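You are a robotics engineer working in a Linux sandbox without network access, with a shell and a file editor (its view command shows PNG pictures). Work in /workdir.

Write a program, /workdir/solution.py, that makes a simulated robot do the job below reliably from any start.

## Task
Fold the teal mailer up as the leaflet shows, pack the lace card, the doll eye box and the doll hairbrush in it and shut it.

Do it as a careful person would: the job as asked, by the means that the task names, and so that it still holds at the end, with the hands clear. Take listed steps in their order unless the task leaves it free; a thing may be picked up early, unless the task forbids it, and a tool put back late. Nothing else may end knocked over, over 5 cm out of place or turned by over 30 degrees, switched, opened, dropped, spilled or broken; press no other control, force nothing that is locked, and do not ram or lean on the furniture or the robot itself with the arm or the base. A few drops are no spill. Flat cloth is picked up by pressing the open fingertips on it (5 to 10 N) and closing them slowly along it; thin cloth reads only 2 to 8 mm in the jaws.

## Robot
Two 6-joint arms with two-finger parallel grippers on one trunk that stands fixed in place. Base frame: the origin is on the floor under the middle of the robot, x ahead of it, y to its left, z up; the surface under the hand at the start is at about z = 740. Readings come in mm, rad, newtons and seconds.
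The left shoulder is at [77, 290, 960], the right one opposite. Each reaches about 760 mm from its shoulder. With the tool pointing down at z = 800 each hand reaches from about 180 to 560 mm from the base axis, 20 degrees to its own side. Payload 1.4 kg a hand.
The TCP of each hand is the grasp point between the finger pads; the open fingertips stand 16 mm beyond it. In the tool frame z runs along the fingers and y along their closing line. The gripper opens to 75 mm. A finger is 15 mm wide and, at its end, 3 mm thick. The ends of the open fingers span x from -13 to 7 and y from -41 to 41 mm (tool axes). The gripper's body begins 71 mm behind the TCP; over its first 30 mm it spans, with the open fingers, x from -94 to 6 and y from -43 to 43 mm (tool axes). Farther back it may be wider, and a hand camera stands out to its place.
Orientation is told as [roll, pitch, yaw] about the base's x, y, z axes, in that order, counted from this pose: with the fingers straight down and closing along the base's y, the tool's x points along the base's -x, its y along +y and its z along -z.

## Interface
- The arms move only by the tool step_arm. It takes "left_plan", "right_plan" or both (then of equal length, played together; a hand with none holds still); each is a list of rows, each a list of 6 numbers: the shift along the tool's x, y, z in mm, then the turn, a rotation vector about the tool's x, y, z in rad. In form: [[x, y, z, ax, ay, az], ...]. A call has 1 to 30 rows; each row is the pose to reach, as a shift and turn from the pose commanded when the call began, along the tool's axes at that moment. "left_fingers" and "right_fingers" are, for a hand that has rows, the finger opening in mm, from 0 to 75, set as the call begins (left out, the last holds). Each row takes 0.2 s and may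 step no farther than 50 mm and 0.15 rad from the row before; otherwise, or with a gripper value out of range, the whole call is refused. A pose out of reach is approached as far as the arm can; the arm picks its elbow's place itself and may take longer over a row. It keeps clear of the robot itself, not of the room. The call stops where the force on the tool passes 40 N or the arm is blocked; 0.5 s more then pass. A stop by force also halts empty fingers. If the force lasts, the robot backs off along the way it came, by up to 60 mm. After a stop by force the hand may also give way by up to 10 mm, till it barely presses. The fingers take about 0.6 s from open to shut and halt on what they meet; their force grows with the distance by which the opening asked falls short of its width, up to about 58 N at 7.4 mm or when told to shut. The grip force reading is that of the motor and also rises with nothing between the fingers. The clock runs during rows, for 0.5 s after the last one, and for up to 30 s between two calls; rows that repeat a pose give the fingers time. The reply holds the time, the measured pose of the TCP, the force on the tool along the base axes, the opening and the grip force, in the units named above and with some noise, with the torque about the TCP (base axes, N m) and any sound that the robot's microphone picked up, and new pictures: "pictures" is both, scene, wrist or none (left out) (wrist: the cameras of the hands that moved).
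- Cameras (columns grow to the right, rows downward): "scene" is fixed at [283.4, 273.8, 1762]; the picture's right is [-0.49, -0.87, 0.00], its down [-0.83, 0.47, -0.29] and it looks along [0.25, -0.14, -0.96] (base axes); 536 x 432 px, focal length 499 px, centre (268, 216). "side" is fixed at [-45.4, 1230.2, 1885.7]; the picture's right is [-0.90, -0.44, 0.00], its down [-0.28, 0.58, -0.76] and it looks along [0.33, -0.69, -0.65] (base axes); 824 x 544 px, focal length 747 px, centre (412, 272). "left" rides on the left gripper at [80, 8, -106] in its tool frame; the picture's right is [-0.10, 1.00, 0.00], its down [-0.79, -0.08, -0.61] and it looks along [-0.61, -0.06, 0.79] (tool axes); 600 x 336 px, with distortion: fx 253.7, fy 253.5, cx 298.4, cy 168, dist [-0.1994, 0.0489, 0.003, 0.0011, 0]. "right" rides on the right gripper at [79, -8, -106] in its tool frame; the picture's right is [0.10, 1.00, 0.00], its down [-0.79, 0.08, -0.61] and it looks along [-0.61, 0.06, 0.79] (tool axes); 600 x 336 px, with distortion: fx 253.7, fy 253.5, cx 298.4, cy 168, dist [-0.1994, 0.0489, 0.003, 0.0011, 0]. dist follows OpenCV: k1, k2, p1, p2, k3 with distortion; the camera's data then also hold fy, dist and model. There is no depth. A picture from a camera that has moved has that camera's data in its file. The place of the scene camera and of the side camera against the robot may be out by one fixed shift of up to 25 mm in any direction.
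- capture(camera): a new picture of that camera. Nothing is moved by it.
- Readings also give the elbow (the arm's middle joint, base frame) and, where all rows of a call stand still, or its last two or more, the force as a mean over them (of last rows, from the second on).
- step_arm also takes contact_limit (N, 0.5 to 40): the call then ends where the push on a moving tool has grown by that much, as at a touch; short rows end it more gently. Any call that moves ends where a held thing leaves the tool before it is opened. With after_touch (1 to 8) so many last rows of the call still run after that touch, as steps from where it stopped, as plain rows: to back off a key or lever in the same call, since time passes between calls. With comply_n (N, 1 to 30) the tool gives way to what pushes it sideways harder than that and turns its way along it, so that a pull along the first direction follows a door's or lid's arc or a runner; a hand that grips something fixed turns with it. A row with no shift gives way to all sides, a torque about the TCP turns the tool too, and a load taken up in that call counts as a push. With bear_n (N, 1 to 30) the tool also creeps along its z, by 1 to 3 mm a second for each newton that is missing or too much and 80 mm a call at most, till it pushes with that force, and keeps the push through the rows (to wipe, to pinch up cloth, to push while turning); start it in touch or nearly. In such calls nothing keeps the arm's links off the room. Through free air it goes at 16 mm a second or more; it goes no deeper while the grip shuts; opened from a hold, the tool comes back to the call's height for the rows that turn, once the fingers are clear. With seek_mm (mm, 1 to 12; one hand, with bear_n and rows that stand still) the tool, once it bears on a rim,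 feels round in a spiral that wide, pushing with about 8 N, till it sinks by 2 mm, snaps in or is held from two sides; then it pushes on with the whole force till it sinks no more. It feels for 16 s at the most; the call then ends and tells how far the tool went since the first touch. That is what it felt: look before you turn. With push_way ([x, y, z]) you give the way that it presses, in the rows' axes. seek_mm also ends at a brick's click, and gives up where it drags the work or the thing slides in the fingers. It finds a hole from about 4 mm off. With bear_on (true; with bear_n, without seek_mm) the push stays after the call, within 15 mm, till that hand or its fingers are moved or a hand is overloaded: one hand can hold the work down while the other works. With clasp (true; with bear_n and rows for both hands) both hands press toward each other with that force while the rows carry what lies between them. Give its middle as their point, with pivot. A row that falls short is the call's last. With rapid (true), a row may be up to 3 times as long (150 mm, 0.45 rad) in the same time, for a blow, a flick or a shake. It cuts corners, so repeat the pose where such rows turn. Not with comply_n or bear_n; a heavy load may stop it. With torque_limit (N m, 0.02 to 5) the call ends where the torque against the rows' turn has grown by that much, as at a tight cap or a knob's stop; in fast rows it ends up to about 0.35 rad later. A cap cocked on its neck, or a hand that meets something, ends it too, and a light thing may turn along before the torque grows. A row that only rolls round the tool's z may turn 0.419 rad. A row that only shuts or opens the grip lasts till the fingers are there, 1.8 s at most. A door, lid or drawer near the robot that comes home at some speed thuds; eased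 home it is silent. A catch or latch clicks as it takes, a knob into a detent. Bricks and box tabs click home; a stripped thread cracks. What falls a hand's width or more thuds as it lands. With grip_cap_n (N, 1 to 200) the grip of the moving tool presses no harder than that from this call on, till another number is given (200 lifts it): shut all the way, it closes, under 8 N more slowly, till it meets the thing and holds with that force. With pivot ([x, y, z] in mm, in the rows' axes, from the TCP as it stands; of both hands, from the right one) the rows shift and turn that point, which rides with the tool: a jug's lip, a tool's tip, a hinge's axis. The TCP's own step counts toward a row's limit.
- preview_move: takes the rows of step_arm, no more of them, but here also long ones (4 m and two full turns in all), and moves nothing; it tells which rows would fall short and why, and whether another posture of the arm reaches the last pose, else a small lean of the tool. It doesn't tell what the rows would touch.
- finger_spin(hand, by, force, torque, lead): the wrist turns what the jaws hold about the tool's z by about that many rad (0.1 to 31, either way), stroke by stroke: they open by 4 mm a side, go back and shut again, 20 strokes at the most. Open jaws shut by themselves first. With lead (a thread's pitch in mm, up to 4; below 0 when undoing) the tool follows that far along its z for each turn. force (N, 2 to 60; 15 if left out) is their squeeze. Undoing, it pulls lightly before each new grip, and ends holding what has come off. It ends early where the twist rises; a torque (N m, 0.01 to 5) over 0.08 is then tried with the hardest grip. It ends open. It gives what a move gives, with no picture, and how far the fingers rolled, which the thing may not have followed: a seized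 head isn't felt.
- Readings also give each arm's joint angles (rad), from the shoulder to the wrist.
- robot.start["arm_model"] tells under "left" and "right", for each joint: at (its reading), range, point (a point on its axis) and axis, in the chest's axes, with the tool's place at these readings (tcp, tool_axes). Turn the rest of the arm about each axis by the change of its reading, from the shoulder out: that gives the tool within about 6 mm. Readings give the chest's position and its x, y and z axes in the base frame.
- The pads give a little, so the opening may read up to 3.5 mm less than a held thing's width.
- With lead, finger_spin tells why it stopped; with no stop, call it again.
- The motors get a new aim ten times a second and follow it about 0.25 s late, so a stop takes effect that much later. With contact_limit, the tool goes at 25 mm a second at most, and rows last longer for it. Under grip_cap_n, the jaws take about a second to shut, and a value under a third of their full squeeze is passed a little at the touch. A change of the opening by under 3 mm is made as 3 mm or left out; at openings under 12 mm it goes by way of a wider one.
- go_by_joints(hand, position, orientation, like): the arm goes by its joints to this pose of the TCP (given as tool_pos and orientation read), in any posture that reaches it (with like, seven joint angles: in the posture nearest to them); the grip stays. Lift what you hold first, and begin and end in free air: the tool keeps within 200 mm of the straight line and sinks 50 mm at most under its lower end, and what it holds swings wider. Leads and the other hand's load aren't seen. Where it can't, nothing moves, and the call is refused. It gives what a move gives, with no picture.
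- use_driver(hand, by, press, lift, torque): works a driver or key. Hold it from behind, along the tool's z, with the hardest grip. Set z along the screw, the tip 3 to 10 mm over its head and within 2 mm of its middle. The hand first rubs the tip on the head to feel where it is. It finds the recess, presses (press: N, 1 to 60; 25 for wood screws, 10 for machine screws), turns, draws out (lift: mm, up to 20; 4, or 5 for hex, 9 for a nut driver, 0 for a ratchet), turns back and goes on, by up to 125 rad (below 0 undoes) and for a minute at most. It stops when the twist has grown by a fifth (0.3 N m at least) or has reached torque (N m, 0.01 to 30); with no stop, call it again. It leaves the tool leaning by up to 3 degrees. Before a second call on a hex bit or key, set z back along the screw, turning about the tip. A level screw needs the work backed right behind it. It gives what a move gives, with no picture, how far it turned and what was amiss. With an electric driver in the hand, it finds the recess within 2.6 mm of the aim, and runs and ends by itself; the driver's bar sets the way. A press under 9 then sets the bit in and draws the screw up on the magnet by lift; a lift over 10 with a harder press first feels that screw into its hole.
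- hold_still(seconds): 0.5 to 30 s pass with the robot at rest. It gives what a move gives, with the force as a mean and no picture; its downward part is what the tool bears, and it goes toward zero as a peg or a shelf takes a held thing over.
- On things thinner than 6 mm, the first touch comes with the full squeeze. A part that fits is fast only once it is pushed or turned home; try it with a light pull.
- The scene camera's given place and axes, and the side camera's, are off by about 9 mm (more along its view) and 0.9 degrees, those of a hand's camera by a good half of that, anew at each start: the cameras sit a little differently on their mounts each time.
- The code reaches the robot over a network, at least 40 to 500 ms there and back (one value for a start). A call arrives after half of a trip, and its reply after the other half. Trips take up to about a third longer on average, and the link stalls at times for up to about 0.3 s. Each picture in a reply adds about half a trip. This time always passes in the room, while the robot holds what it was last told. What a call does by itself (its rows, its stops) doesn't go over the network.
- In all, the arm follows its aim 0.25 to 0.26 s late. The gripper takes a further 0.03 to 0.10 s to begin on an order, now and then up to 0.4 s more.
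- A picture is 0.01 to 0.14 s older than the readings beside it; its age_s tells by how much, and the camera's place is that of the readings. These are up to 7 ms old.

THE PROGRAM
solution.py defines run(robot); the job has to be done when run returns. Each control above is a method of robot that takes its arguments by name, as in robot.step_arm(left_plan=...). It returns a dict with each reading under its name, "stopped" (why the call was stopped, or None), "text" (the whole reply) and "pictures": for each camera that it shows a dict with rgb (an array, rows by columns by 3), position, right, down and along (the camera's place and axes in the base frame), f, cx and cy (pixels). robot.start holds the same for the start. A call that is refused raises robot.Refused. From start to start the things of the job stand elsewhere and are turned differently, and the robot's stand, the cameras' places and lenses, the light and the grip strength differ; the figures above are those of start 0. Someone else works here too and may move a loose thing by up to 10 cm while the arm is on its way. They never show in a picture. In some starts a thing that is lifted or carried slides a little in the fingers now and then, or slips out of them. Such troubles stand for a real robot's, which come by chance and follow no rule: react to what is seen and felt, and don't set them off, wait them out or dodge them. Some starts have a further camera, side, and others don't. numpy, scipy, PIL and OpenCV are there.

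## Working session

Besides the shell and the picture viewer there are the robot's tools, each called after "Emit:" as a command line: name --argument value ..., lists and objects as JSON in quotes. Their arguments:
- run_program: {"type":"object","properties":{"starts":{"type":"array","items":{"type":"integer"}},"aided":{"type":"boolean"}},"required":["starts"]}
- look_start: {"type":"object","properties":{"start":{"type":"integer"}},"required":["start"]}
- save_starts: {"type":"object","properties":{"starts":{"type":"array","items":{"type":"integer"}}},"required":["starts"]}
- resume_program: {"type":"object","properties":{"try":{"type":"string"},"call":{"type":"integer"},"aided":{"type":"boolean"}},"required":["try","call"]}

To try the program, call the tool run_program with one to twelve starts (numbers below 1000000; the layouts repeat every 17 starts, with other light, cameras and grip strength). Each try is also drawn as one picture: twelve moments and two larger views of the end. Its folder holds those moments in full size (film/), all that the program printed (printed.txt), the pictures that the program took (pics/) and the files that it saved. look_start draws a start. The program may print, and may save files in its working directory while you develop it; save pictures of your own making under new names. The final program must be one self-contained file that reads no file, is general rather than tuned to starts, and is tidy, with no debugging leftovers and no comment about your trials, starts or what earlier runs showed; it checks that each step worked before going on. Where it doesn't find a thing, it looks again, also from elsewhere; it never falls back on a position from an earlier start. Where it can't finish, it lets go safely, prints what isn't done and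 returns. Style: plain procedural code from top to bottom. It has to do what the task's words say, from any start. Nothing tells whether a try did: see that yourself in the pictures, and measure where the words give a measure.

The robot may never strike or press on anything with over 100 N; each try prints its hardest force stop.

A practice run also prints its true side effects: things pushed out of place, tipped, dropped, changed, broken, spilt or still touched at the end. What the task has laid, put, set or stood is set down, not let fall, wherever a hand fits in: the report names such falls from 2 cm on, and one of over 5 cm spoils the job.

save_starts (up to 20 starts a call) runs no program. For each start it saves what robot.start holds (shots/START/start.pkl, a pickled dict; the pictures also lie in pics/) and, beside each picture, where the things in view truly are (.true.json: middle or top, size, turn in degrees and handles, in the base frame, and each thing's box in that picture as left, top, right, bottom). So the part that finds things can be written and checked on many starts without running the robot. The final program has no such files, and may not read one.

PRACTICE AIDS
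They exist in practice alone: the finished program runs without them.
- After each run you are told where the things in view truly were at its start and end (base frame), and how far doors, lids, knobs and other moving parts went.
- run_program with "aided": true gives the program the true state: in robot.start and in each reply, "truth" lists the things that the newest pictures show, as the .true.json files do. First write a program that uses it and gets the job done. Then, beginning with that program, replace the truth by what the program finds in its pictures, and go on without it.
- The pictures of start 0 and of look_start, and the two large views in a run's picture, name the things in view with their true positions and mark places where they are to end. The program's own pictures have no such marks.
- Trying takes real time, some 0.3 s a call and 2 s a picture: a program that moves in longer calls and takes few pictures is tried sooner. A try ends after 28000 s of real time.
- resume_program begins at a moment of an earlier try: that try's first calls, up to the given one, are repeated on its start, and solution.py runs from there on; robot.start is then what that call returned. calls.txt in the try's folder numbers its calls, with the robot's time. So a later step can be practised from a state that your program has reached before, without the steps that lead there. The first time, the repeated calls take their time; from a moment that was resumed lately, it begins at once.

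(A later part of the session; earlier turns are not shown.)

```bash
cd /workdir && cat src/j_things.py src/d_vision3.py
```

```text
# ---------------------------------------------------------------- moving the things

# Where each thing can be gripped: how far along it, the fingers' turn against it (degrees), its width there, and the cost.
GRIPS = {"lace card": [(0, 0, 44, 0)], "doll eye box": [(0, 0, 40, 0), (0, 90, 52, 2)], "doll hairbrush": [(-12, 0, 13, 0), (-28, 0, 13, 2)]}
PACKING_PLACE = vec(385, 72, 0)
SLOTS = {"lace card": (5, 44), "doll eye box": (0, -45), "doll hairbrush": (4, -1)}


def make_grasps(name):
    """Ways to grip a thing, the best first, with the hand's pose in the thing's frame. Those of cost 0 fit in the mailer."""
    grasps = []
    for (along, twist, width, cost), flip, skew, pitch, roll in product(
            GRIPS[name], (0, 180), (0, 15, -15, 30, -30, 42, -42, 54, -54), (29, 22, 36, 40, 44, 10, 0, -12), (0, 9, -9, 17, -17)):
        span = width / np.cos(np.radians(skew)) + 22 * np.tan(np.radians(abs(skew)))
        if span > 67 or span * np.sin(np.radians(abs(roll))) > 11 or (abs(skew) > 15 and along == -12):
            continue
        ahead = turn([0, 0, np.radians(twist + flip + skew)])[:, 0]
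        R, opening = turn(np.radians(roll) * ahead) @ attitude(leaning(ahead, pitch), -ahead), min(span + 26, 75)
        grasps.append(SimpleNamespace(
            hold=resting(R, vec(along, 0, 1.5) + pitch / 9 * ahead, opening), opening=opening, width=width, span=span, pitch=pitch,
            turn=twist + flip + skew, cost=cost + abs(skew) / 10 + abs(roll) / 5 + max(abs(pitch - 29) - 7, 0) / 7))
    return sorted(grasps, key=lambda grasp: (grasp.cost, abs(grasp.pitch - 29)))


def above(pose, height=45):
    """A pose over another; far out, it is drawn a little toward the arm's base."""
    inward = (S.arms["right"].points[0] - pose[:3, 3]) * (1, 1, 0)
    return raised(pose, height * (UP + np.interp(np.linalg.norm(inward), (380, 480), (0, 0.25)) * unit(inward)))


def is_free(pose, opening, room, elbow=38):
    """Whether the right hand has room in a pose and over it, with its elbow bent by so many degrees or more."""
    q = posture("right", pose)
    if q is None or room(q, opening) < 4:
        return False
    high, miss = motor_angles("right", above(pose), q)
    return miss < 1 and room(high, 75 * (opening > 0)) > 4 and min(q[ELBOW], high[ELBOW]) > np.radians(elbow)


def choose_grasp(name, place):
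    """The best grasp of a thing for which there is room, or None."""
    room, grasps = surroundings("right", name), make_grasps(name)
    for elbow, grasp in product((32, 24), grasps):
        if is_free(on_table(*place) @ grasp.hold, grasp.opening, room, elbow):
            return grasp
    return None


def spare_room(middles, goal):
    """How far balls on the table are from the mailer, on its way to a goal, and from where its right flap is taken up."""
    stops = [SimpleNamespace(place=place, angles=S.mailer.angles) for place in np.linspace(S.mailer.place, goal, 5)]
    gaps = [panel_gaps(vec(list(panel_poses(stop).values())), middles - 6 * UP, THING_BALL).min(0) for stop in stops]
    if S.mailer.angles["right outer"] < 45:
        gaps.append(box_gaps((vec(-68, -300, 0), vec(62, -240, 20), 0), apply(inverse(on_table(*goal)), middles), THING_BALL))
    return np.min(gaps, 0)


def clearances(name, places, goal):
    """How far a thing would be from all else at these places."""
    others = np.vstack([thing_balls(n, place) for n, place in S.things.items() if n != name] + [1e4 * UP])
    middles = np.vstack([thing_balls(name, place) for place in places])
    gaps = [cdist(middles, others).min(1) - 30, middles[:, 0] - S.station[0] + 228, spare_room(middles, goal) - 5]
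    return np.min(gaps + [box_gaps(box, middles, THING_BALL) for box in S.obstacles], 0).reshape(len(places), -1).min(1)


def choose_spot(name, grasp, goal):
    """A place on the table where a thing is out of the way and easy to grip again."""
    base, ranked, room = S.arms["right"].points[0], [], surroundings("right", name)
    for x in np.arange(S.station[0] - 195, 641, 12):
        rows = vec(list(product([x], np.arange(S.station[1] - 200, -20, 12), np.radians([0, 17, -17, 35, -35, 60, -60, 90, -90]))))
        places = np.c_[rows[:, :2], np.arctan2(rows[:, 1] - base[1], x - base[0]) + rows[:, 2] - np.radians(grasp.turn)]
        gaps, reach = clearances(name, places, goal), np.hypot(x - base[0], rows[:, 1] - base[1])
        merits = np.minimum(gaps, 18) + np.minimum(gaps, 70) / 10 - abs(reach - 430) / 30 - 4 * abs(rows[:, 2]) - 9 * (rows[:, 1] < S.station[1])
        ranked += [(merit, place) for merit, place, gap in zip(merits, places, gaps) if gap > 7]
    ranked, distinct = [place for _, place in sorted(ranked, key=lambda row: -row[0])], np.zeros((0, 3))
    for place in ranked:
        if not (abs(distinct - place) < (20, 20, 0.35)).all(1).any():
            distinct = np.vstack([distinct, place])
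    for places, laters in ((distinct, [later for later in make_grasps(name) if later.cost == 0]), (ranked, [grasp])):
        for place in places:
            if is_free(on_table(*place) @ grasp.hold, grasp.span + 14, room):
                if any(is_free(on_table(*place) @ later.hold, later.opening + 6, room) for later in laters):
                    return place
    raise Trouble(f"there is no room to put the {name} aside")


def rake(name):
    """Draws a thing that cannot be gripped where it lies toward the open table, under the shut fingers."""
    place, base, room = S.things[name], S.arms["right"].points[0], surroundings("right", name)
    outward, ranked = unit((place - base) * (1, 1, 0)), []
    for angle, length in product(np.radians(np.arange(0, 360, 20)), (45, 75)):
        shift = length * turn([0, 0, angle])[:, 0]
        gaps = clearances(name, place + np.outer(np.linspace(0, 1, 6), shift), S.mailer.place)
        if gaps.min() > min(gaps[0], 0) - 6:
            ranked.append((min(gaps[-1], 45) - abs(np.hypot(*(place + shift - base)[:2]) - 430) / 3, shift))
    for _, shift in sorted(ranked, key=lambda row: -row[0])[:6]:
        for lean, skew, roll in product((30, 45, 58, 15), np.radians((0, -20, 20, -40, 40, -60)), np.radians((0, -45, 45, -90))):
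            ahead = turn([0, 0, skew]) @ outward
            R, top = attitude(leaning(ahead, lean), -ahead) @ turn([0, 0, roll]), vec(*place[:2], TABLE + 14)
            if all(is_free(resting(R, point), 0, room, 24) for point in (top, top + shift)):
                press_down("right", R, top, force=4)
                follow("right", [resting(R, top + shift)], step=6, push=1.5 * unit(shift) - 4 * UP, rest=3)
                return lift_off("right")
    raise Trouble(f"there is no way to get at the {name}")


def approach(name):
    """Brings the open right hand over a thing, looking until that stays where it is. Gives the grasp."""
    for _ in range(6):
        if name not in S.things:
            find_things([name])
        planned = S.things[name]
        grasp = choose_grasp(name, planned)
        if grasp is None:
            rake(name)
            del S.things[name]
            continue
        travel("right", above(on_table(*planned) @ grasp.hold), 75)
        view = take_view("right")
        fit, place = locate_thing(view, name, planned, 25)
        if fit < SURE:
            fit, place = locate_thing(view, name, planned, 120)
        if fit < SURE:
            del S.things[name]
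            continue
        if name != "doll hairbrush":
            place[2] = planned[2] + wrap(place[2] - planned[2], np.pi)
        S.things[name] = place
        near = np.hypot(*(place - planned)[:2]) < 14 and abs(wrap(place[2] - planned[2])) < 0.25
        if near and is_free(on_table(*place) @ grasp.hold, grasp.opening, surroundings("right", name), 22):
            return grasp
    raise Trouble(f"the {name} was not found again from close by")


def pick_up(name, grasp):
    pose, arm = on_table(*S.things[name]) @ grasp.hold, S.arms["right"]
    follow("right", [above(pose, 22)], step=10, fingers=grasp.opening)
    settle("right", 1.5)
    follow("right", [above(pose, 10), pose], step=5, push=[0 * UP, -1.5 * UP])
    if fingertip("right")[2] > apply(pose, TIP)[2] + 6:
        raise Trouble(f"the fingers came down on the {name}")
    follow("right", [pose], fingers=0, push=-1.5 * UP, rest=8, grip_cap_n=14)
    if not grasp.width - 7 < S.reply["right_grip_width"] < grasp.span + 7:
        raise Trouble(f"the fingers did not close on the {name}")
    S.taken = (name, S.things[name], pose)
    arm.load = apply(inverse(pose), thing_balls(name, S.things.pop(name)))
    follow("right", [pose, above(pose, 12), above(pose)], step=9)


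def put_down(pose, top):
    """Lowers what the right hand holds from a pose on top to one below, lets go of it and rises again."""
    width, rise = S.reply["right_grip_width"], unit(top[:3, 3] - pose[:3, 3])
    follow("right", [raised(pose, 14 * rise)], step=12)
    settle("right", 1.5)
    follow("right", [pose], step=4, push=-UP)
    S.arms["right"].load = np.zeros((0, 3))
    follow("right", [pose], fingers=width + 13, rest=3, grip_cap_n=200)
    follow("right", [raised(pose, 22 * rise), top], step=10)


def put_on_table(name, place, pose):
    travel("right", above(pose))
    put_down(pose, above(pose))
    S.things[name] = place


def put_aside(name, grasp, goal):
    place = choose_spot(name, grasp, goal)
    pick_up(name, grasp)
    put_on_table(name, place, on_table(*place) @ grasp.hold)


def put_in(name, grasp):
    """Sets a thing in its slot, with the hand leaning clear of the lid and of the nearer side wall."""
    travel("left", PARKED["left"])
    pick_up(name, grasp)
    u, v = SLOTS[name]
    tilt = np.radians([v / 11, grasp.pitch - 29, 0])
    slot = frame(turn(tilt), (u, v, CARD + abs(tilt[:2]) @ SIZES[name][::-1] / 2))
    pose = on_table(*S.mailer.place) @ slot @ on_table(0, 0, -np.radians(grasp.turn), 0) @ grasp.hold
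    travel("right", raised(pose, 98 * UP))
    make_sure("right")
    put_down(pose, raised(pose, 98 * UP))


def clear_way(goal):
    """Puts aside the things that lie where the blank is to be slid and worked on, as far as that can be done."""
    def in_way():
        return [name for name, place in S.things.items() if spare_room(thing_balls(name, place), goal).min() < 9 and tried.count(name) < 3]

    tried = []
    while in_way():
        name = min(in_way(), key=lambda n: (tried.count(n), S.things[n][0]))
        try:
            grasp = approach(name)
            if name in in_way():
                put_aside(name, grasp, goal)
        except Trouble as trouble:
            back_off(trouble)
        tried.append(name)
        find_things(LOOKS, look())


def is_packed(name, views):
    """Whether the pictures show something other than teal card in a thing's slot."""
    points = vec([spot(*(SLOTS[name] + vec(u, v)), CARD + 10) for u in range(-20, 21, 10) for v in (-6, 0, 6)])
    covered = [False]
    for view in views:
        pixels = project(view.picture, view.camera, points)
        clear = (ray_hits(panel_poses(S.mailer), view.camera[:3, 3], points).min(1) > 1) & (sample(view.free, pixels) > 0.9)
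        covered += list(sample(view.tint, pixels)[clear] < 0.22)
    return np.mean(covered) > 0.45


def pack(name):
    for _ in range(8):
        try:
            slide_box(PACKING_PLACE)
            grasp = approach(name)
            if grasp.cost == 0:
                put_in(name, grasp)
            else:
                put_aside(name, grasp, S.mailer.place)
        except Trouble as trouble:
            back_off(trouble)
        views = look()
        if name not in S.things and is_packed(name, views):
            S.aside = np.zeros(3)
            return S.packed.append(name)
        find_things([name], views)
    raise Trouble(f"the {name} is not packed")


# ---------------------------------------------------------------- finding the things and the furniture

def oblong(first, last, half):
    return vec([(first, -half), (last, -half), (last, half), (first, half)])


def oval(middle, long, short):
    angles = np.linspace(0, 2 * np.pi, 16, endpoint=False)
    return np.c_[middle + long * np.cos(angles), short * np.sin(angles)]


# Each thing's parts: outline, bottom, top, and the colours of top and sides relative to the table's.
TAN, WHITE, PURPLE, BROWN = vec(1.25, 1, 0.68), vec(1.3, 1.3, 1.27), vec(0.38, 0.3, 0.52), vec(0.6, 0.46, 0.32)
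LOOKS = {"lace card": [(oblong(-38, 38, 20), 6, 8, TAN, 0.7 * TAN), (oblong(-28, 28, 21.5), 0, 14, WHITE, 0.75 * WHITE),
                       (oblong(-6.5, 6.5, 22), 0, 16, PURPLE, PURPLE)],
         "doll eye box": [(oblong(-26, 26, 20), 0, 16, vec(1.4, 1.38, 1.3), 0.8 * PURPLE), (oval(0, 18, 9), 16, 16, 0.9 * WHITE, WHITE)],
         "doll hairbrush": [(oblong(-47, 0, 6.5), 0, 12, TAN, 0.75 * TAN), (oval(22, 25, 17), 0, 8, TAN, 0.75 * TAN),
                            (oval(22, 18, 11), 8, 14, BROWN, BROWN)]}
SIZES = {"lace card": (76, 44), "doll eye box": (52, 40), "doll hairbrush": (94, 34)}
THING_MIDDLE, SURE = TABLE + 8, 0.55


def contrast(ratios):
    """Colours relative to the table's, as logarithms in which hue counts for more than brightness."""
    logs = np.log(ratios)
    level = logs.mean(-1, keepdims=True)
    return np.clip(level, -0.7, 0.3) + 2.5 * (logs - level)


def contrast_map(view, corner, size, pitch):
    """The contrast to the table on the plane through the things' middles; 0 where that is hidden, teal or furniture."""
    rgb, clear = [from_above(view, image, corner, size, THING_MIDDLE, pitch)
                  for image in (view.picture["rgb"] + np.float32(4), view.free * (view.tint < 0.22))]
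    x, y = np.meshgrid(*[corner[i] + np.arange(0, size[i], pitch) - S.station[i] for i in (0, 1)], indexing="ij")
    clear = (clear > 0.9) & (x > -222) & (x < 285) & ((y > np.where(x > 185, 68, 30)) | ((abs(x - 85) < 90) & (abs(y + 145) < 105)))
    if clear.sum() < 50:
        return 0 * rgb
    rough = contrast(np.maximum(rgb, 4) / np.median(rgb[clear], axis=0))
    bare = (clear & (abs(rough).max(2) < 0.2)).astype(np.float32)[..., None]
    table, weight = [cv2.blur(image, (int(90 / pitch),) * 2) for image in (rough * bare, bare)]
    return ((rough - table / (weight[..., None] + 0.05)) * clear[..., None]).astype(np.float32)


def thing_picture(name, yaw, parallax, pitch, blur):
    """How a thing should look in a contrast map, and the patch of the map by which that is judged."""
    half = int((58 + 9 * abs(parallax).max()) / pitch)
    image = np.zeros((2 * half + 1, 2 * half + 1, 3), np.float32)
    for z in range(0, 17, 2):
        for outline, bottom, top, top_colour, side_colour in LOOKS[name]:
            if bottom <= z <= top:
                cells = (outline @ turn([0, 0, yaw])[:2, :2].T + (z - 8) * parallax) / pitch + half
                colour = contrast(top_colour if z == top else side_colour).tolist()
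                cv2.fillPoly(image, [np.round(16 * cells[:, ::-1]).astype(np.int32)], colour, shift=4)
    patch = cv2.dilate(image.any(2).astype(np.float32), cv2.getStructuringElement(cv2.MORPH_ELLIPSE, (1 + 2 * int(7 / pitch),) * 2))
    return cv2.GaussianBlur(image, (0, 0), blur / pitch), patch


def match_thing(view, name, middle, reach, yaws, pitch, taken):
    """How well (up to 1) a thing fits a view near a point, but not at taken ones, and at which place (x, y, yaw)."""
    sight = vec(*middle[:2], THING_MIDDLE) - view.camera[:3, 3]
    parallax, blur = np.clip(sight[:2] / -sight[2], -3, 3), np.linalg.norm(sight) / view.picture["f"]
    corner = vec(middle[:2]) - reach - 62 - 9 * abs(parallax).max()
    seen = contrast_map(view, corner, 2 * (middle[:2] - corner), pitch)
    for place in taken:
        cv2.circle(seen, ((place[:2] - corner)[::-1] / pitch).astype(int).tolist(), int(38 / pitch), (0, 0, 0), -1)
    best = -1, None
    for yaw in yaws:
        image, patch = thing_picture(name, yaw, parallax, pitch, blur)
        energy = cv2.matchTemplate((seen ** 2).sum(2), patch, cv2.TM_CCORR) + (image ** 2).sum()
        _, fit, _, (column, row) = cv2.minMaxLoc(2 * cv2.matchTemplate(seen, image, cv2.TM_CCORR) / energy)
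        if fit > best[0]:
            best = fit, vec(*(corner + pitch * (vec(row, column) + len(image) // 2)), yaw)
    return best


def best_match(view, name, middle, reach, taken=()):
    yaws = np.radians(np.arange(0, 360 if name == "doll hairbrush" else 180, 15))
    place = match_thing(view, name, middle, reach, yaws, 2.5, taken)[1]
    return match_thing(view, name, place, 8, place[2] + np.radians(np.arange(-12, 13, 2)), 1.0, taken)


def locate_thing(view, name, middle, reach):
    """The best fit of a thing, and its place, where none of the other things fits better."""
    taken = []
    for _ in LOOKS:
        fit, place = best_match(view, name, middle, reach, taken)
        if fit < SURE or all(best_match(view, rival, place, 8, taken)[0] < fit for rival in LOOKS if rival != name):
            return fit, place
        taken.append(place)
    return 0, place


# The other work on the table, counted from the middle of the nearer row of red hair strips: boxes with a rounded skin.
FURNITURE = [((-174, -38, 0), (174, 33, 27), 0), ((-80, -142, 87), (-80, -142, 87), 73), ((-205, -190, 0), (-20, -95, 70), 0),
             ((178, -360, 0), (330, 70, 130), 0), ((212, -360, 0), (330, 70, 280), 0), ((272, 232, 0), (400, 663, 280), 0),
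             ((-174, -326, 0), (174, -250, 27), 0)]


def locate_station(views):
    """The middle of the row of red strips that has no other to its left, and how well it was seen."""
    corner, size, pitch, red, seen = vec(100, -700), (750, 1000), 3.0, 0, 0.01
    for view in views:
        rgb = view.picture["rgb"].astype(np.float32)
        red += from_above(view, (rgb[..., 0] > 1.7 * rgb[..., 1] + 5) * view.free, corner, size, TABLE + 18, pitch)
        seen += from_above(view, view.free, corner, size, TABLE + 18, pitch)
    row = np.zeros((141, 121), np.float32)
    for x in np.arange(-140, 141, 56):
        for y, weight in ((0, 1), (288, -1)):
            cv2.ellipse(row, (12 + round(y / pitch), 70 + round(x / pitch)), (8, 5), 0, 0, 360, weight, -1)
    _, fit, _, (column, line) = cv2.minMaxLoc(cv2.matchTemplate(red / seen, cv2.GaussianBlur(row, (0, 0), 2), cv2.TM_CCORR))
    return corner + pitch * vec(line + 70, column + 12), fit / (row > 0).sum()
```

```bash
cd /workdir && cat dev/harness.py dev/dry.py dev/off.py dev/brief.sh mk.sh
```

```text
# ---- development harness (not part of the final program)
import pickle, os, time, json, copy, traceback
np.set_printoptions(precision=1, suppress=True, linewidth=200)
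import builtins; QUIET=[True]; _out=open('out.txt','w')
def print(*a,**k):
    builtins.print(*a,**k,file=_out,flush=True)
    if not QUIET[0]: builtins.print(*a,**k)
LOG=[]; NCALL=[0]; TRUTH={}; VIEWS=[]; DEBUG=set(); STOP=[None]
I=lambda x:' '.join(f'{v:.0f}' for v in x)
def tname(k): return k.replace(' wall top',' top').replace(' wall','').replace('lid wing','wing').replace('tuck flap','tuck')
short=lambda k:''.join(w[0].upper() for w in k.split()[:-1])+k.split()[-1]
_call=call
def call(name,**a):
    r=_call(name,**a); NCALL[0]+=1
    for t in r.get('truth',[]): TRUTH[tname(t['name'].replace('teal mailer ',''))]=dict(t,n=NCALL[0])
    if r.get('stopped') and 'left the tool' not in r['stopped']: print('STOPPED',NCALL[0],r['stopped'])
    for l in r['text'].split('\n'):
        if 'out of reach' in l: print('  REACH',NCALL[0],l[:6],l[55:160])
        if any(w in l.lower() for w in('sound','click','thud','heard')): print('  SOUND',NCALL[0],l)
    LOG.append(dict(n=NCALL[0],name=name,r={k:v for k,v in r.items() if k!='pictures'},true={h:true_pose(h) for h in HANDS},q={h:S.arms[h].q.copy() for h in HANDS},aim={h:S.arms[h].aim.copy() for h in HANDS},goal={h:getattr(S.arms[h],'goal',None) for h in HANDS}))
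    return r
_take=take_view
def take_view(name):
    v=_take(name); v.n=NCALL[0]; v.truth={k:t for k,t in TRUTH.items() if t['n']==NCALL[0]}
    w=copy.copy(v); del w.teal,w.bright,w.tint,w.free; w.mailer=copy.deepcopy(S.mailer); w.hands={h:true_pose(h) for h in HANDS}; w.qs={h:S.arms[h].q.copy() for h in HANDS}; w.openings={h:S.reply[h+'_grip_width'] for h in HANDS}; VIEWS.append(w); return v
def checkpoint():
    call('hold_still',seconds=0.5)
    pickle.dump({k:v for k,v in vars(S).items() if k!='robot'},open(f'ck_{NCALL[0]}.pkl','wb')); return NCALL[0]
def restore(robot):
    import glob
    for f in sorted(glob.glob('/workdir/runs/*/ck_[0-9]*.pkl'),reverse=True):
        if os.path.basename(f)!='ck_%d.pkl'%RESUME[1] or os.path.basename(os.path.dirname(f))!=RESUME[0]: continue
        vars(S).update(pickle.load(open(f,'rb'))); S.robot=robot; NCALL[0]=RESUME[1]
        for a in S.arms.values(): a.lost=getattr(a,'lost',True)
        S.caution=getattr(S,'caution',0); S.aside=getattr(S,'aside',np.zeros(3))
        if abs(robot.start['time_s']-S.reply['time_s'])>.3: print('TIME MISMATCH',robot.start['time_s'],S.reply['time_s'])
        return
    raise SystemExit('no checkpoint')
def dump(): pickle.dump(dict(log=LOG,views=VIEWS,S={k:v for k,v in vars(S).items() if k!='robot'}),open('log.pkl','wb'))
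def note(label,cams=('scene',),only=None):
    n0=NCALL[0]; [take_view(c) for c in cams]
    m=TRUTH.get('teal mailer',{}); A={k:t['now'] for k,t in TRUTH.items() if 'now' in t and t['n']>n0 and k in FOLDS}
    print(f"  {label} [{NCALL[0]}] {I(m.get('centre',[]))} y{m.get('yaw',0)+90:.0f} t{m.get('tilt')}",' '.join(f"{short(k)}={a:.0f}" for k,a in sorted(A.items()) if abs(a)>1.5 and (not only or any(o in k for o in only))))
def here(h): return apply(inverse(on_table(*S.mailer.place)),fingertip(h))
def rep(h,s,c=('side',),only=None): note(f'{s} push {I(S.arms[h].push)}|tip {I(here(h))}|lag {I(apply(S.arms[h].goal,TIP)-fingertip(h))}|w{S.reply[h+"_grip_width"]:.0f}',c,only)
SHARE=[]; _read=read_mailer
def read_mailer(*a,**k): r=_read(*a,**k); SHARE.append(r); return r
_look=look; LAST={}; LAGS={}
def look(changed=(),hands=HANDS):
    n0=NCALL[0]; SHARE.clear(); who=traceback.extract_stack(limit=2)[0].name
    try: views=_look(changed,hands)
    finally:
        m=TRUTH.get('teal mailer'); A=S.mailer.angles; p=S.mailer.place
        T={k:t['now'] for k,t in TRUTH.items() if 'now' in t and t['n']>n0 and k in FOLDS}
        off=f" off {I(p[:2]-m['centre'][:2])} {np.degrees(p[2])-90-m['yaw']:.0f}"+(f" TILT{m['tilt']}" if m.get('tilt') else '') if m and m['n']>n0 else ''
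        show=[k for k in FOLDS if k in changed or abs(A[k]-T.get(k,A[k]))>5 or abs(A[k]-LAST.get(k,0))>6]; LAST.update(A)
        print(f"{who[:9]} t{S.reply['time_s']:.0f} ({I(p[:2])} {np.degrees(p[2]):.0f}){off} s"+','.join('%.0f'%(100*s) for s in SHARE),' '.join(f"{short(k)}={A[k]:.0f}"+(f"/{T[k]:.0f}" if k in T else '') for k in show),*[f'{k[:6]}~{v:.0f}' for k,v in LAGS.items()],end=' '); LAGS.clear()
    print('ck',checkpoint() if len(hands)==2 else '-')
    if STOP[0] and STOP[0](): raise SystemExit
    return views
_sure=make_sure
def make_sure(hand):
    view=take_view(hand); f,e=rim_counts([view],[view.camera],S.mailer,PANELS,6)
    if f.sum()<.75*e.sum(): print('  sure',NCALL[0],f.sum(),e.sum())
    if f.sum()<0.45*e.sum()-10: raise Trouble("the mailer is not where it was")
_locate=locate_thing; FITS=[]
def locate_thing(view,name,middle,reach):
    f,p=_locate(view,name,middle,reach); t=TRUTH.get(name); FITS.append(f"{name[-4:]}:{view.name[0]}{100*f:.0f}"+(f"({I(p[:2]-t['centre'][:2])} {wrap(np.degrees(p[2])-t['yaw'],360 if 'brush' in name else 180):.0f})" if t else '')); return f,p
def flush(label):
    print(' ',label,*FITS); FITS.clear()
_find=find_things
def find_things(*a,**k):
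    try: _find(*a,**k)
    finally: flush('find')
_pick=pick_up
def pick_up(name,grasp):
    try: _pick(name,grasp)
    finally: flush(f"pick[{NCALL[0]}] c{grasp.cost:.1f} p{grasp.pitch} t{grasp.turn} w{S.reply['right_grip_width']:.0f}")
_back=back_off
def back_off(trouble):
    print('  at',NCALL[0],[f.name for f in traceback.extract_tb(trouble.__traceback__)][1:],end=' '); _back(trouble)
_ready=get_ready
def get_ready():
    _ready(); print('ready',len(S.sightings),'station',I(S.station),'ck',checkpoint())
_run=run; RESUME=None
def run(robot):
    t=time.time()
    try:
        if RESUME: restore(robot); main()
        else: _run(robot)
    except SystemExit: pass
    except Trouble as e: print('TROUBLE',e)
    except Exception: print(traceback.format_exc()); builtins.print('CRASH')
    finally: dump(); QUIET[0]=False; print('real',round(time.time()-t),'cpu',round(time.process_time()),'sim',S.reply['time_s'])
def main(): do_job()
_guide=guide; WATCH=dict(every=0,cams=('scene',),only=None,n=0)
def guide(hand,poses,axes,pushes,most,step=8,fingers=None,slack=24):
    c=len(poses)
    for pose,R,push in zip(poses,np.broadcast_to(axes,(c,3,3)),np.broadcast_to(pushes,(c,3))):
        try: _guide(hand,[pose],R,push,most,step,fingers,slack); WATCH['n']+=1
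        finally: who=[f.name for f in traceback.extract_stack() if f.name not in('sweep','guide','lead_side')][-1]; LAGS[who]=max(LAGS.get(who,0),np.linalg.norm(apply(pose,TIP)-fingertip(hand)))
        if WATCH['every'] and (WATCH['n']-1)%WATCH['every']==0: rep(hand,hand[0],WATCH['cams'],WATCH['only'])
def end_of(side,label,cams=('scene','side')):
    n0=NCALL[0]
    for c in cams:
        take_view(c)
        if all(TRUTH.get(f'{side} {k}',{}).get('n',0)>n0 for k in('outer','top','inner')): break
    A={k:TRUTH[k]['now'] for k in FOLDS if k in TRUTH and TRUTH[k]['n']>n0 and 'now' in TRUTH[k]}; g=lambda k:A.get(f'{side} {k}',np.nan)
    o,t,i=np.radians([g('outer'),g('top'),g('inner')]); v=73*np.cos(o)+7*np.cos(o+t)+70.2*np.cos(o+t+i); z=73*np.sin(o)+7*np.sin(o+t)+70.2*np.sin(o+t+i)
    print(f"  {label} [{NCALL[0]}] o{g('outer'):.0f} t{g('top'):.0f} i{g('inner'):.0f} end {v+7:.1f} {z-2.8:.1f} | tip {I(here(side))} w{S.reply[side+'_grip_width']:.1f} g{S.reply[side+'_grip_force']:.0f} F{I(S.reply[side+'_contact_force'])} clicks {S.clicks}")
_job=do_job
def do_job():
    _job(); n0=NCALL[0]
    for c in ('scene','left','right')+(('side',) if 'side' in S.robot.start.get('pictures',{}) or RESUME else ()):
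        try: take_view(c)
        except Trouble: pass
    g=lambda k:(f"{TRUTH[k]['now']:.0f}"+('' if TRUTH[k]['n']>n0 else '?')) if k in TRUTH and 'now' in TRUTH[k] else '-'
    print('END',*[f'{short(k)}={g(k)}' for k in FOLDS])
# dry run: arms follow perfectly; records gaps per stage
exec(open('/workdir/dev/off.py').read())
REC=[]; STAGE=['']; TRUTH={'lid':{'now':90}}
def rep(*a,**k): pass
def sync(*a,**k): pass
def note(*a,**k): pass
_aims=aims_along
def aims_along(hand,path,pushes):
    A=_aims(hand,path,pushes); arm=S.arms[hand]; q=arm.q
    for p,a in zip(path,A):
        q=motor_angles(hand,p,q)[0]; REC.append((STAGE[0],hand,q,a,arm.opening,S.arms[other(hand)].aim.copy()))
    arm.next=q; return A
def send(aims,fingers=None,**o):
    for h,a in aims.items():
        arm=S.arms[h]
        if fingers and fingers.get(h) is not None: arm.opening=fingers[h]
        arm.q=arm.next if getattr(arm,'next',None) is not None else a[-1]; arm.next=None; arm.aim=a[-1]; arm.way=np.zeros(6)
        S.reply[h+'_grip_width']=max(arm.opening,9)
    S.reply['stopped']=None
    return S.reply
def settle(*a,**k): pass
def travel(hand,pose,fingers=None):
    arm=S.arms[hand]; q=posture(hand,pose)
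    if q is None: raise Trouble(f'{hand} cannot reach {pose[:3,3].round()}')
    arm.q=arm.aim=q; arm.goal=pose; arm.push=np.zeros(3); arm.extra=np.zeros(3); arm.way=np.zeros(6)
    if fingers is not None: arm.opening=fingers
    REC.append((STAGE[0],hand,q,q,arm.opening,S.arms[other(hand)].aim.copy())); return S.reply
def judge(boxes={}):
    out={}
    for st,h,q,a,op,mate in REC:
        o=out.setdefault(st,{}); put=lambda k,v:o.__setitem__(k,min(o.get(k,999),v)); arm=S.arms[h]
        m,r=arm_balls(h,a,op); put('plat',box_gaps(PLATFORM,m[:-3],r[:-3]).min()-20)
        put('lim'+h[0],np.degrees(np.minimum(q-arm.limits[:,0],arm.limits[:,1]-q).min()))
        put('guard',balls_gap(guarded_balls(h,a),guarded_balls(other(h),mate))+5)
        m,r=arm_balls(h,q,op)
        for k,b in boxes.items(): put(k,box_gaps(b,m,r).min())
    REC.clear(); return out
# offline access to the program's code
import sys; sys.path.insert(0,'/workdir/dev')
from util import rundir,load,wr,grid,proj,rect
import pickle,glob,copy,time
for _f in sorted(glob.glob('/workdir/src/*.py')): exec(compile(open(_f).read(),_f,'exec'))
np.set_printoptions(precision=1, suppress=True, linewidth=200)
FINGERTIP = HAND_BALLS[:, 2] > -10; S.caution=0; S.aside=np.zeros(3)
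def nominal():
    d=pickle.load(open('/workdir/shots/0/start.pkl','rb'))
    S.stand=np.zeros(6); S.arms={h:make_arm(d,h) for h in HANDS}; S.obstacles=[]; S.reply=d; S.things={}
    for h in HANDS: S.arms[h].q=posture(h,PARKED[h]); S.arms[h].goal=PARKED[h]
def check(hand,pose,opening,angles=None,label='',skip=(),mate=None):
    """prints reach margin and clearances of a pose"""
    if angles: S.mailer.angles.update(angles)
    arm=S.arms[hand]; q=posture(hand,pose)
    if q is None: print(label,'UNREACHABLE',pose[:3,3],pose[:3,2]*10); return None
    arm.q=q; arm.opening=opening; m,r=arm_balls(hand,q,opening); n=len(HAND_BALLS); body=np.r_[~FINGERTIP,np.ones(len(r)-n,bool)]
    g=panel_gaps(vec(list(panel_poses(S.mailer).values())),m[body],r[body]).min(1); names=list(PANELS)
    o=[i for i in np.argsort(g) if names[i] not in skip][:2]
    mm,mr=arm_balls(other(hand),S.arms[other(hand)].q,S.arms[other(hand)].opening)
    mg=np.minimum(q-arm.limits[:,0],arm.limits[:,1]-q)
    print(label,'q',np.degrees(q).round().astype(int),'lim %d'%np.degrees(mg.min()),'table %d'%(m[body,2]-r[body]-TABLE).min(),'plat %d'%box_gaps(PLATFORM,m[:-3],r[:-3]).min(),'mate %d'%(cdist(m,mm)-r[:,None]-mr).min(),' '.join('%s %d'%(names[i],g[i]) for i in o),'ymin %d'%(m[:n+3,1]-r[:n+3]).min() if hand=='right' else '')
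    return q
def held(name,angles,point,pointing,side):
    m=SimpleNamespace(place=S.mailer.place,angles={**S.mailer.angles,**angles})
    return panel_poses(m)[name]@frame(attitude(vec(pointing),vec(side)),point)
def stats(hand,pose,opening):
    arm=S.arms[hand]; q=posture(hand,pose)
    if q is None: return None
    m,r=arm_balls(hand,q,opening); n=len(HAND_BALLS); body=np.r_[HAND_BALLS[:,2]<-35,np.ones(len(r)-n,bool)]
    return np.degrees(np.minimum(q-arm.limits[:,0],arm.limits[:,1]-q).min()),(m[body,2]-r[body]-TABLE).min(),box_gaps(PLATFORM,m[:-3],r[:-3]).min()
def search(LB,spots,idx,n=3,hand='right',heads=range(30,121,15),leans=(25,38,50,57)):
  for u,v in spots:
    res=[]
    for hd in heads:
     for lean in leans:
      for c in range(0,360,30):
        pose=resting(aimed(hd,lean,c),spot(u,v,CARD)); st=stats(hand,pose,0)
        if st is None or st[0]<15 or st[1]<12 or st[2]<35: continue
        m,r=arm_balls(hand,posture(hand,pose),0); keep=np.r_[~FINGERTIP,np.ones(len(r)-len(FINGERTIP),bool)]
        g=min(panel_gaps(P,m[keep],r[keep])[idx].min() for P,_ in LB); g2=min((cdist(m,lm)-r[:,None]-lr).min() for _,(lm,lr) in LB)
        res.append((int(min(g,g2-5)),u,v,hd,lean,c,np.round(st),int(g),int(g2)))
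    res.sort(key=lambda r:-r[0]); [print(r) for r in res[:n]]
def shot(hand,pose,op=0): return (vec(list(panel_poses(S.mailer).values())),arm_balls(hand,posture(hand,pose),op))
def gaps(shots,skip={}):
    """shots: list of (angles, {hand:(pose,opening)}); returns dict of worst gaps"""
    out={}
    def put(k,v): out[k]=min(out.get(k,999),v)
    names=list(PANELS)
    for ang,hands in shots:
        P=vec(list(panel_poses(SimpleNamespace(place=S.mailer.place,angles={**S.mailer.angles,**ang})).values())); B={}
        G={}
        for h,(pose,op,*push) in hands.items():
            arm=S.arms[h]; key=(h,pose.tobytes(),op)
            if key not in CACHE:
                q=posture(h,pose); CACHE[key]=None if q is None else (q,arm_balls(h,q,op))
                if q is not None: arm.q=q
            if CACHE[key] is None: put(h+' reach',-99); continue
            q,(m,r)=CACHE[key]; B[h]=(m,r); n=len(HAND_BALLS); aim=q
            if push:
                M,ax,pt=forward(arm,q); aim=q+np.cross(ax,apply(M,TIP)-pt)@push[0]/1000/STIFFNESS
                ma,ra=arm_balls(h,aim,op); put(h+' plat aim',box_gaps(PLATFORM,ma[:-3],ra[:-3]).min()-20); put(h+' lim aim',np.degrees(np.minimum(aim-arm.limits[:,0],arm.limits[:,1]-aim).min())+5)
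            G[h]=guarded_balls(h,aim)
            put(h+' lim',np.degrees(np.minimum(q-arm.limits[:,0],arm.limits[:,1]-q).min()))
            body=np.r_[HAND_BALLS[:,2]<-35,np.ones(len(r)-n,bool)]
            put(h+' table',(m[body,2]-r[body]-TABLE).min()); put(h+' plat',box_gaps(PLATFORM,m[:-3],r[:-3]).min()-20)
            for k,b in OBST.items(): put(h+' '+k,box_gaps(b,m,r).min()-8)
            g=panel_gaps(P,m,r)
            for i,nm in enumerate(names): put(h+':'+nm,(g[i][body].min()+5 if nm in skip.get(h,()) else g[i].min()))
        if len(B)==2: put('guard',balls_gap(G['left'],G['right'])+5); put('mate',(cdist(B['left'][0],B['right'][0])-B['left'][1][:,None]-B['right'][1]).min())
    return out
CACHE={}; OBST={}
def worst(g,n=5): return ' '.join('%s %d;'%(k,v) for k,v in sorted(g.items(),key=lambda kv:kv[1])[:n])
def climb(f,x,step,n=300,seed=0,lo=None,hi=None):
    rnd=np.random.default_rng(seed); x=vec(x); step=vec(step)
    def sc(x):
        v=vec(list(f(x).values())); return -4*np.log(np.exp(-np.clip(v,-99,200)/4).sum())
    b=sc(x)
    for i in range(n):
        y=x+step*rnd.normal(size=len(x))*(rnd.random(len(x))<.4)*(1-.7*i/n)
        if lo is not None: y=np.clip(y,lo,hi)
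        s=sc(y)
        if s>b: x,b=y,s
    CACHE.clear(); return x,b

def dev_view(v):
    v=copy.copy(v); return develop(v,[arm_balls(h,v.qs[h],v.openings[h]) for h in HANDS])
def tname(k): return k.replace(' wall top',' top').replace(' wall','').replace('lid wing','wing').replace('tuck flap','tuck')
def overlay(v,cam=None,mailer=None,s=2,reach=1.5):
    cam=v.camera if cam is None else cam; mailer=mailer or S.mailer
    im=(255*(v.picture['rgb']/255)**.8*(.7+.3*v.free[...,None])).astype(np.uint8); im=cv2.resize(im,None,fx=s,fy=s,interpolation=cv2.INTER_CUBIC)
    for nm,P in panel_poses(mailer).items():
        o=PANELS[nm].outline; Q=np.vstack([np.linspace(a,b,8) for a,b in zip(o,np.roll(o,-1,0))]); Q=apply(P,np.c_[Q,np.full(len(Q),CARD/2)])
        if (unit(Q-cam[:3,3])@cam[:3,2]).min()>.4: cv2.polylines(im,[np.round((project(v.picture,cam,Q)+.5)*s-.5).astype(np.int32)],True,(255,0,255),1)
    r=find_rims(v,cam,mailer,reach)
    for p,t in zip(r.seen,r.trust): cv2.circle(im,np.round((p+.5)*s-.5).astype(int).tolist(),1,(255,255,0) if t==1 else (255,0,0),-1)
    return im[::-1,::-1] if v.name in HANDS else im
def shot_truth(s):
    import json
    T={}
    for f in glob.glob(f'/workdir/shots/{s}/pics/*.true.json'):
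        dd=json.load(open(f)); dd=dd if isinstance(dd,list) else dd.get('things',dd)
        for t in dd: T[t['name']]=t
    return T
STATIONS=[(525,-258),(425,-208),(475,-208),(475,-208),(475,-408),(475,-358),(425,-258),(475,-258),(475,-258),(525,-308),(475,-208),(525,-308),(525,-408),(425,-208),(425,-208),(425,-308),(425,-358)]
def layout(s):
    nominal(); T=shot_truth(s); S.station=vec(STATIONS[s]); m=T['teal mailer']
    S.obstacles=[(vec(lo)+(*S.station,TABLE),vec(hi)+(*S.station,TABLE),r) for lo,hi,r in FURNITURE]
    S.mailer=make_mailer(m['centre'][0]-3.5,m['centre'][1]+4,np.radians(m['yaw']+90))
    S.things={k:vec(*T[k]['centre'][:2],np.radians(T[k]['yaw'])) for k in LOOKS}
    for h in HANDS: S.arms[h].aim=S.arms[h].q
BOXED=dict(front=88,back=88,**{f'{s} {n}':90 for s in SIDES for n in ('outer','top','inner','front ear','back ear')},**{'left wing':27})
def from_run(run,ck=None):
    d=rundir(run)
    vars(S).update(pickle.load(open(d+f'/ck_{ck}.pkl','rb')) if ck else pickle.load(open(d+'/log.pkl','rb'))['S'])
    for a in S.arms.values(): a.usable=a.limits.copy(); a.usable[2,0]=np.radians(21)
def at_call(run,n):
    e=[e for e in load(run)['log'] if e['n']==n][0]
    for h in HANDS: a=S.arms[h]; a.q=e['q'][h]; a.aim=e['aim'][h]; a.opening=e['r'][h+'_grip_width']
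def why(hand,q,opening=0):
    m,r=arm_balls(hand,q,opening); mate=S.arms[other(hand)]; g=panel_gaps(vec(list(panel_poses(S.mailer).values())),m,r).min(1)
    d={'table':(m[:,2]-TABLE-r).min(),**dict(zip(PANELS,g)),**{n:(cdist(thing_balls(n,p),m)-r).min()-THING_BALL for n,p in S.things.items()},'mate':balls_gap((m,r),arm_balls(other(hand),mate.q,mate.opening))-10,
       'guard':balls_gap(guarded_balls(hand,q),guarded_balls(other(hand),mate.aim))+10,'plat':box_gaps(PLATFORM,m[:-3],r[:-3]).min()-15,**{f'obst{i}':box_gaps(b,m,r).min() for i,b in enumerate(S.obstacles)}}
    return worst(d,5)
#!/bin/bash
# brief.sh RUN : the notable lines of each start
for d in runs/$1_start*; do echo "== $d"; grep -E "Backing|STOPPED|REACH|TROUBLE|Not fin|END|Trace|Error|ready|sure|TILT" $d/out.txt | cut -c1-200; done
#!/bin/bash
cd /workdir; cat src/*.py dev/harness.py "$@" > solution.py; python3 -m py_compile solution.py
```

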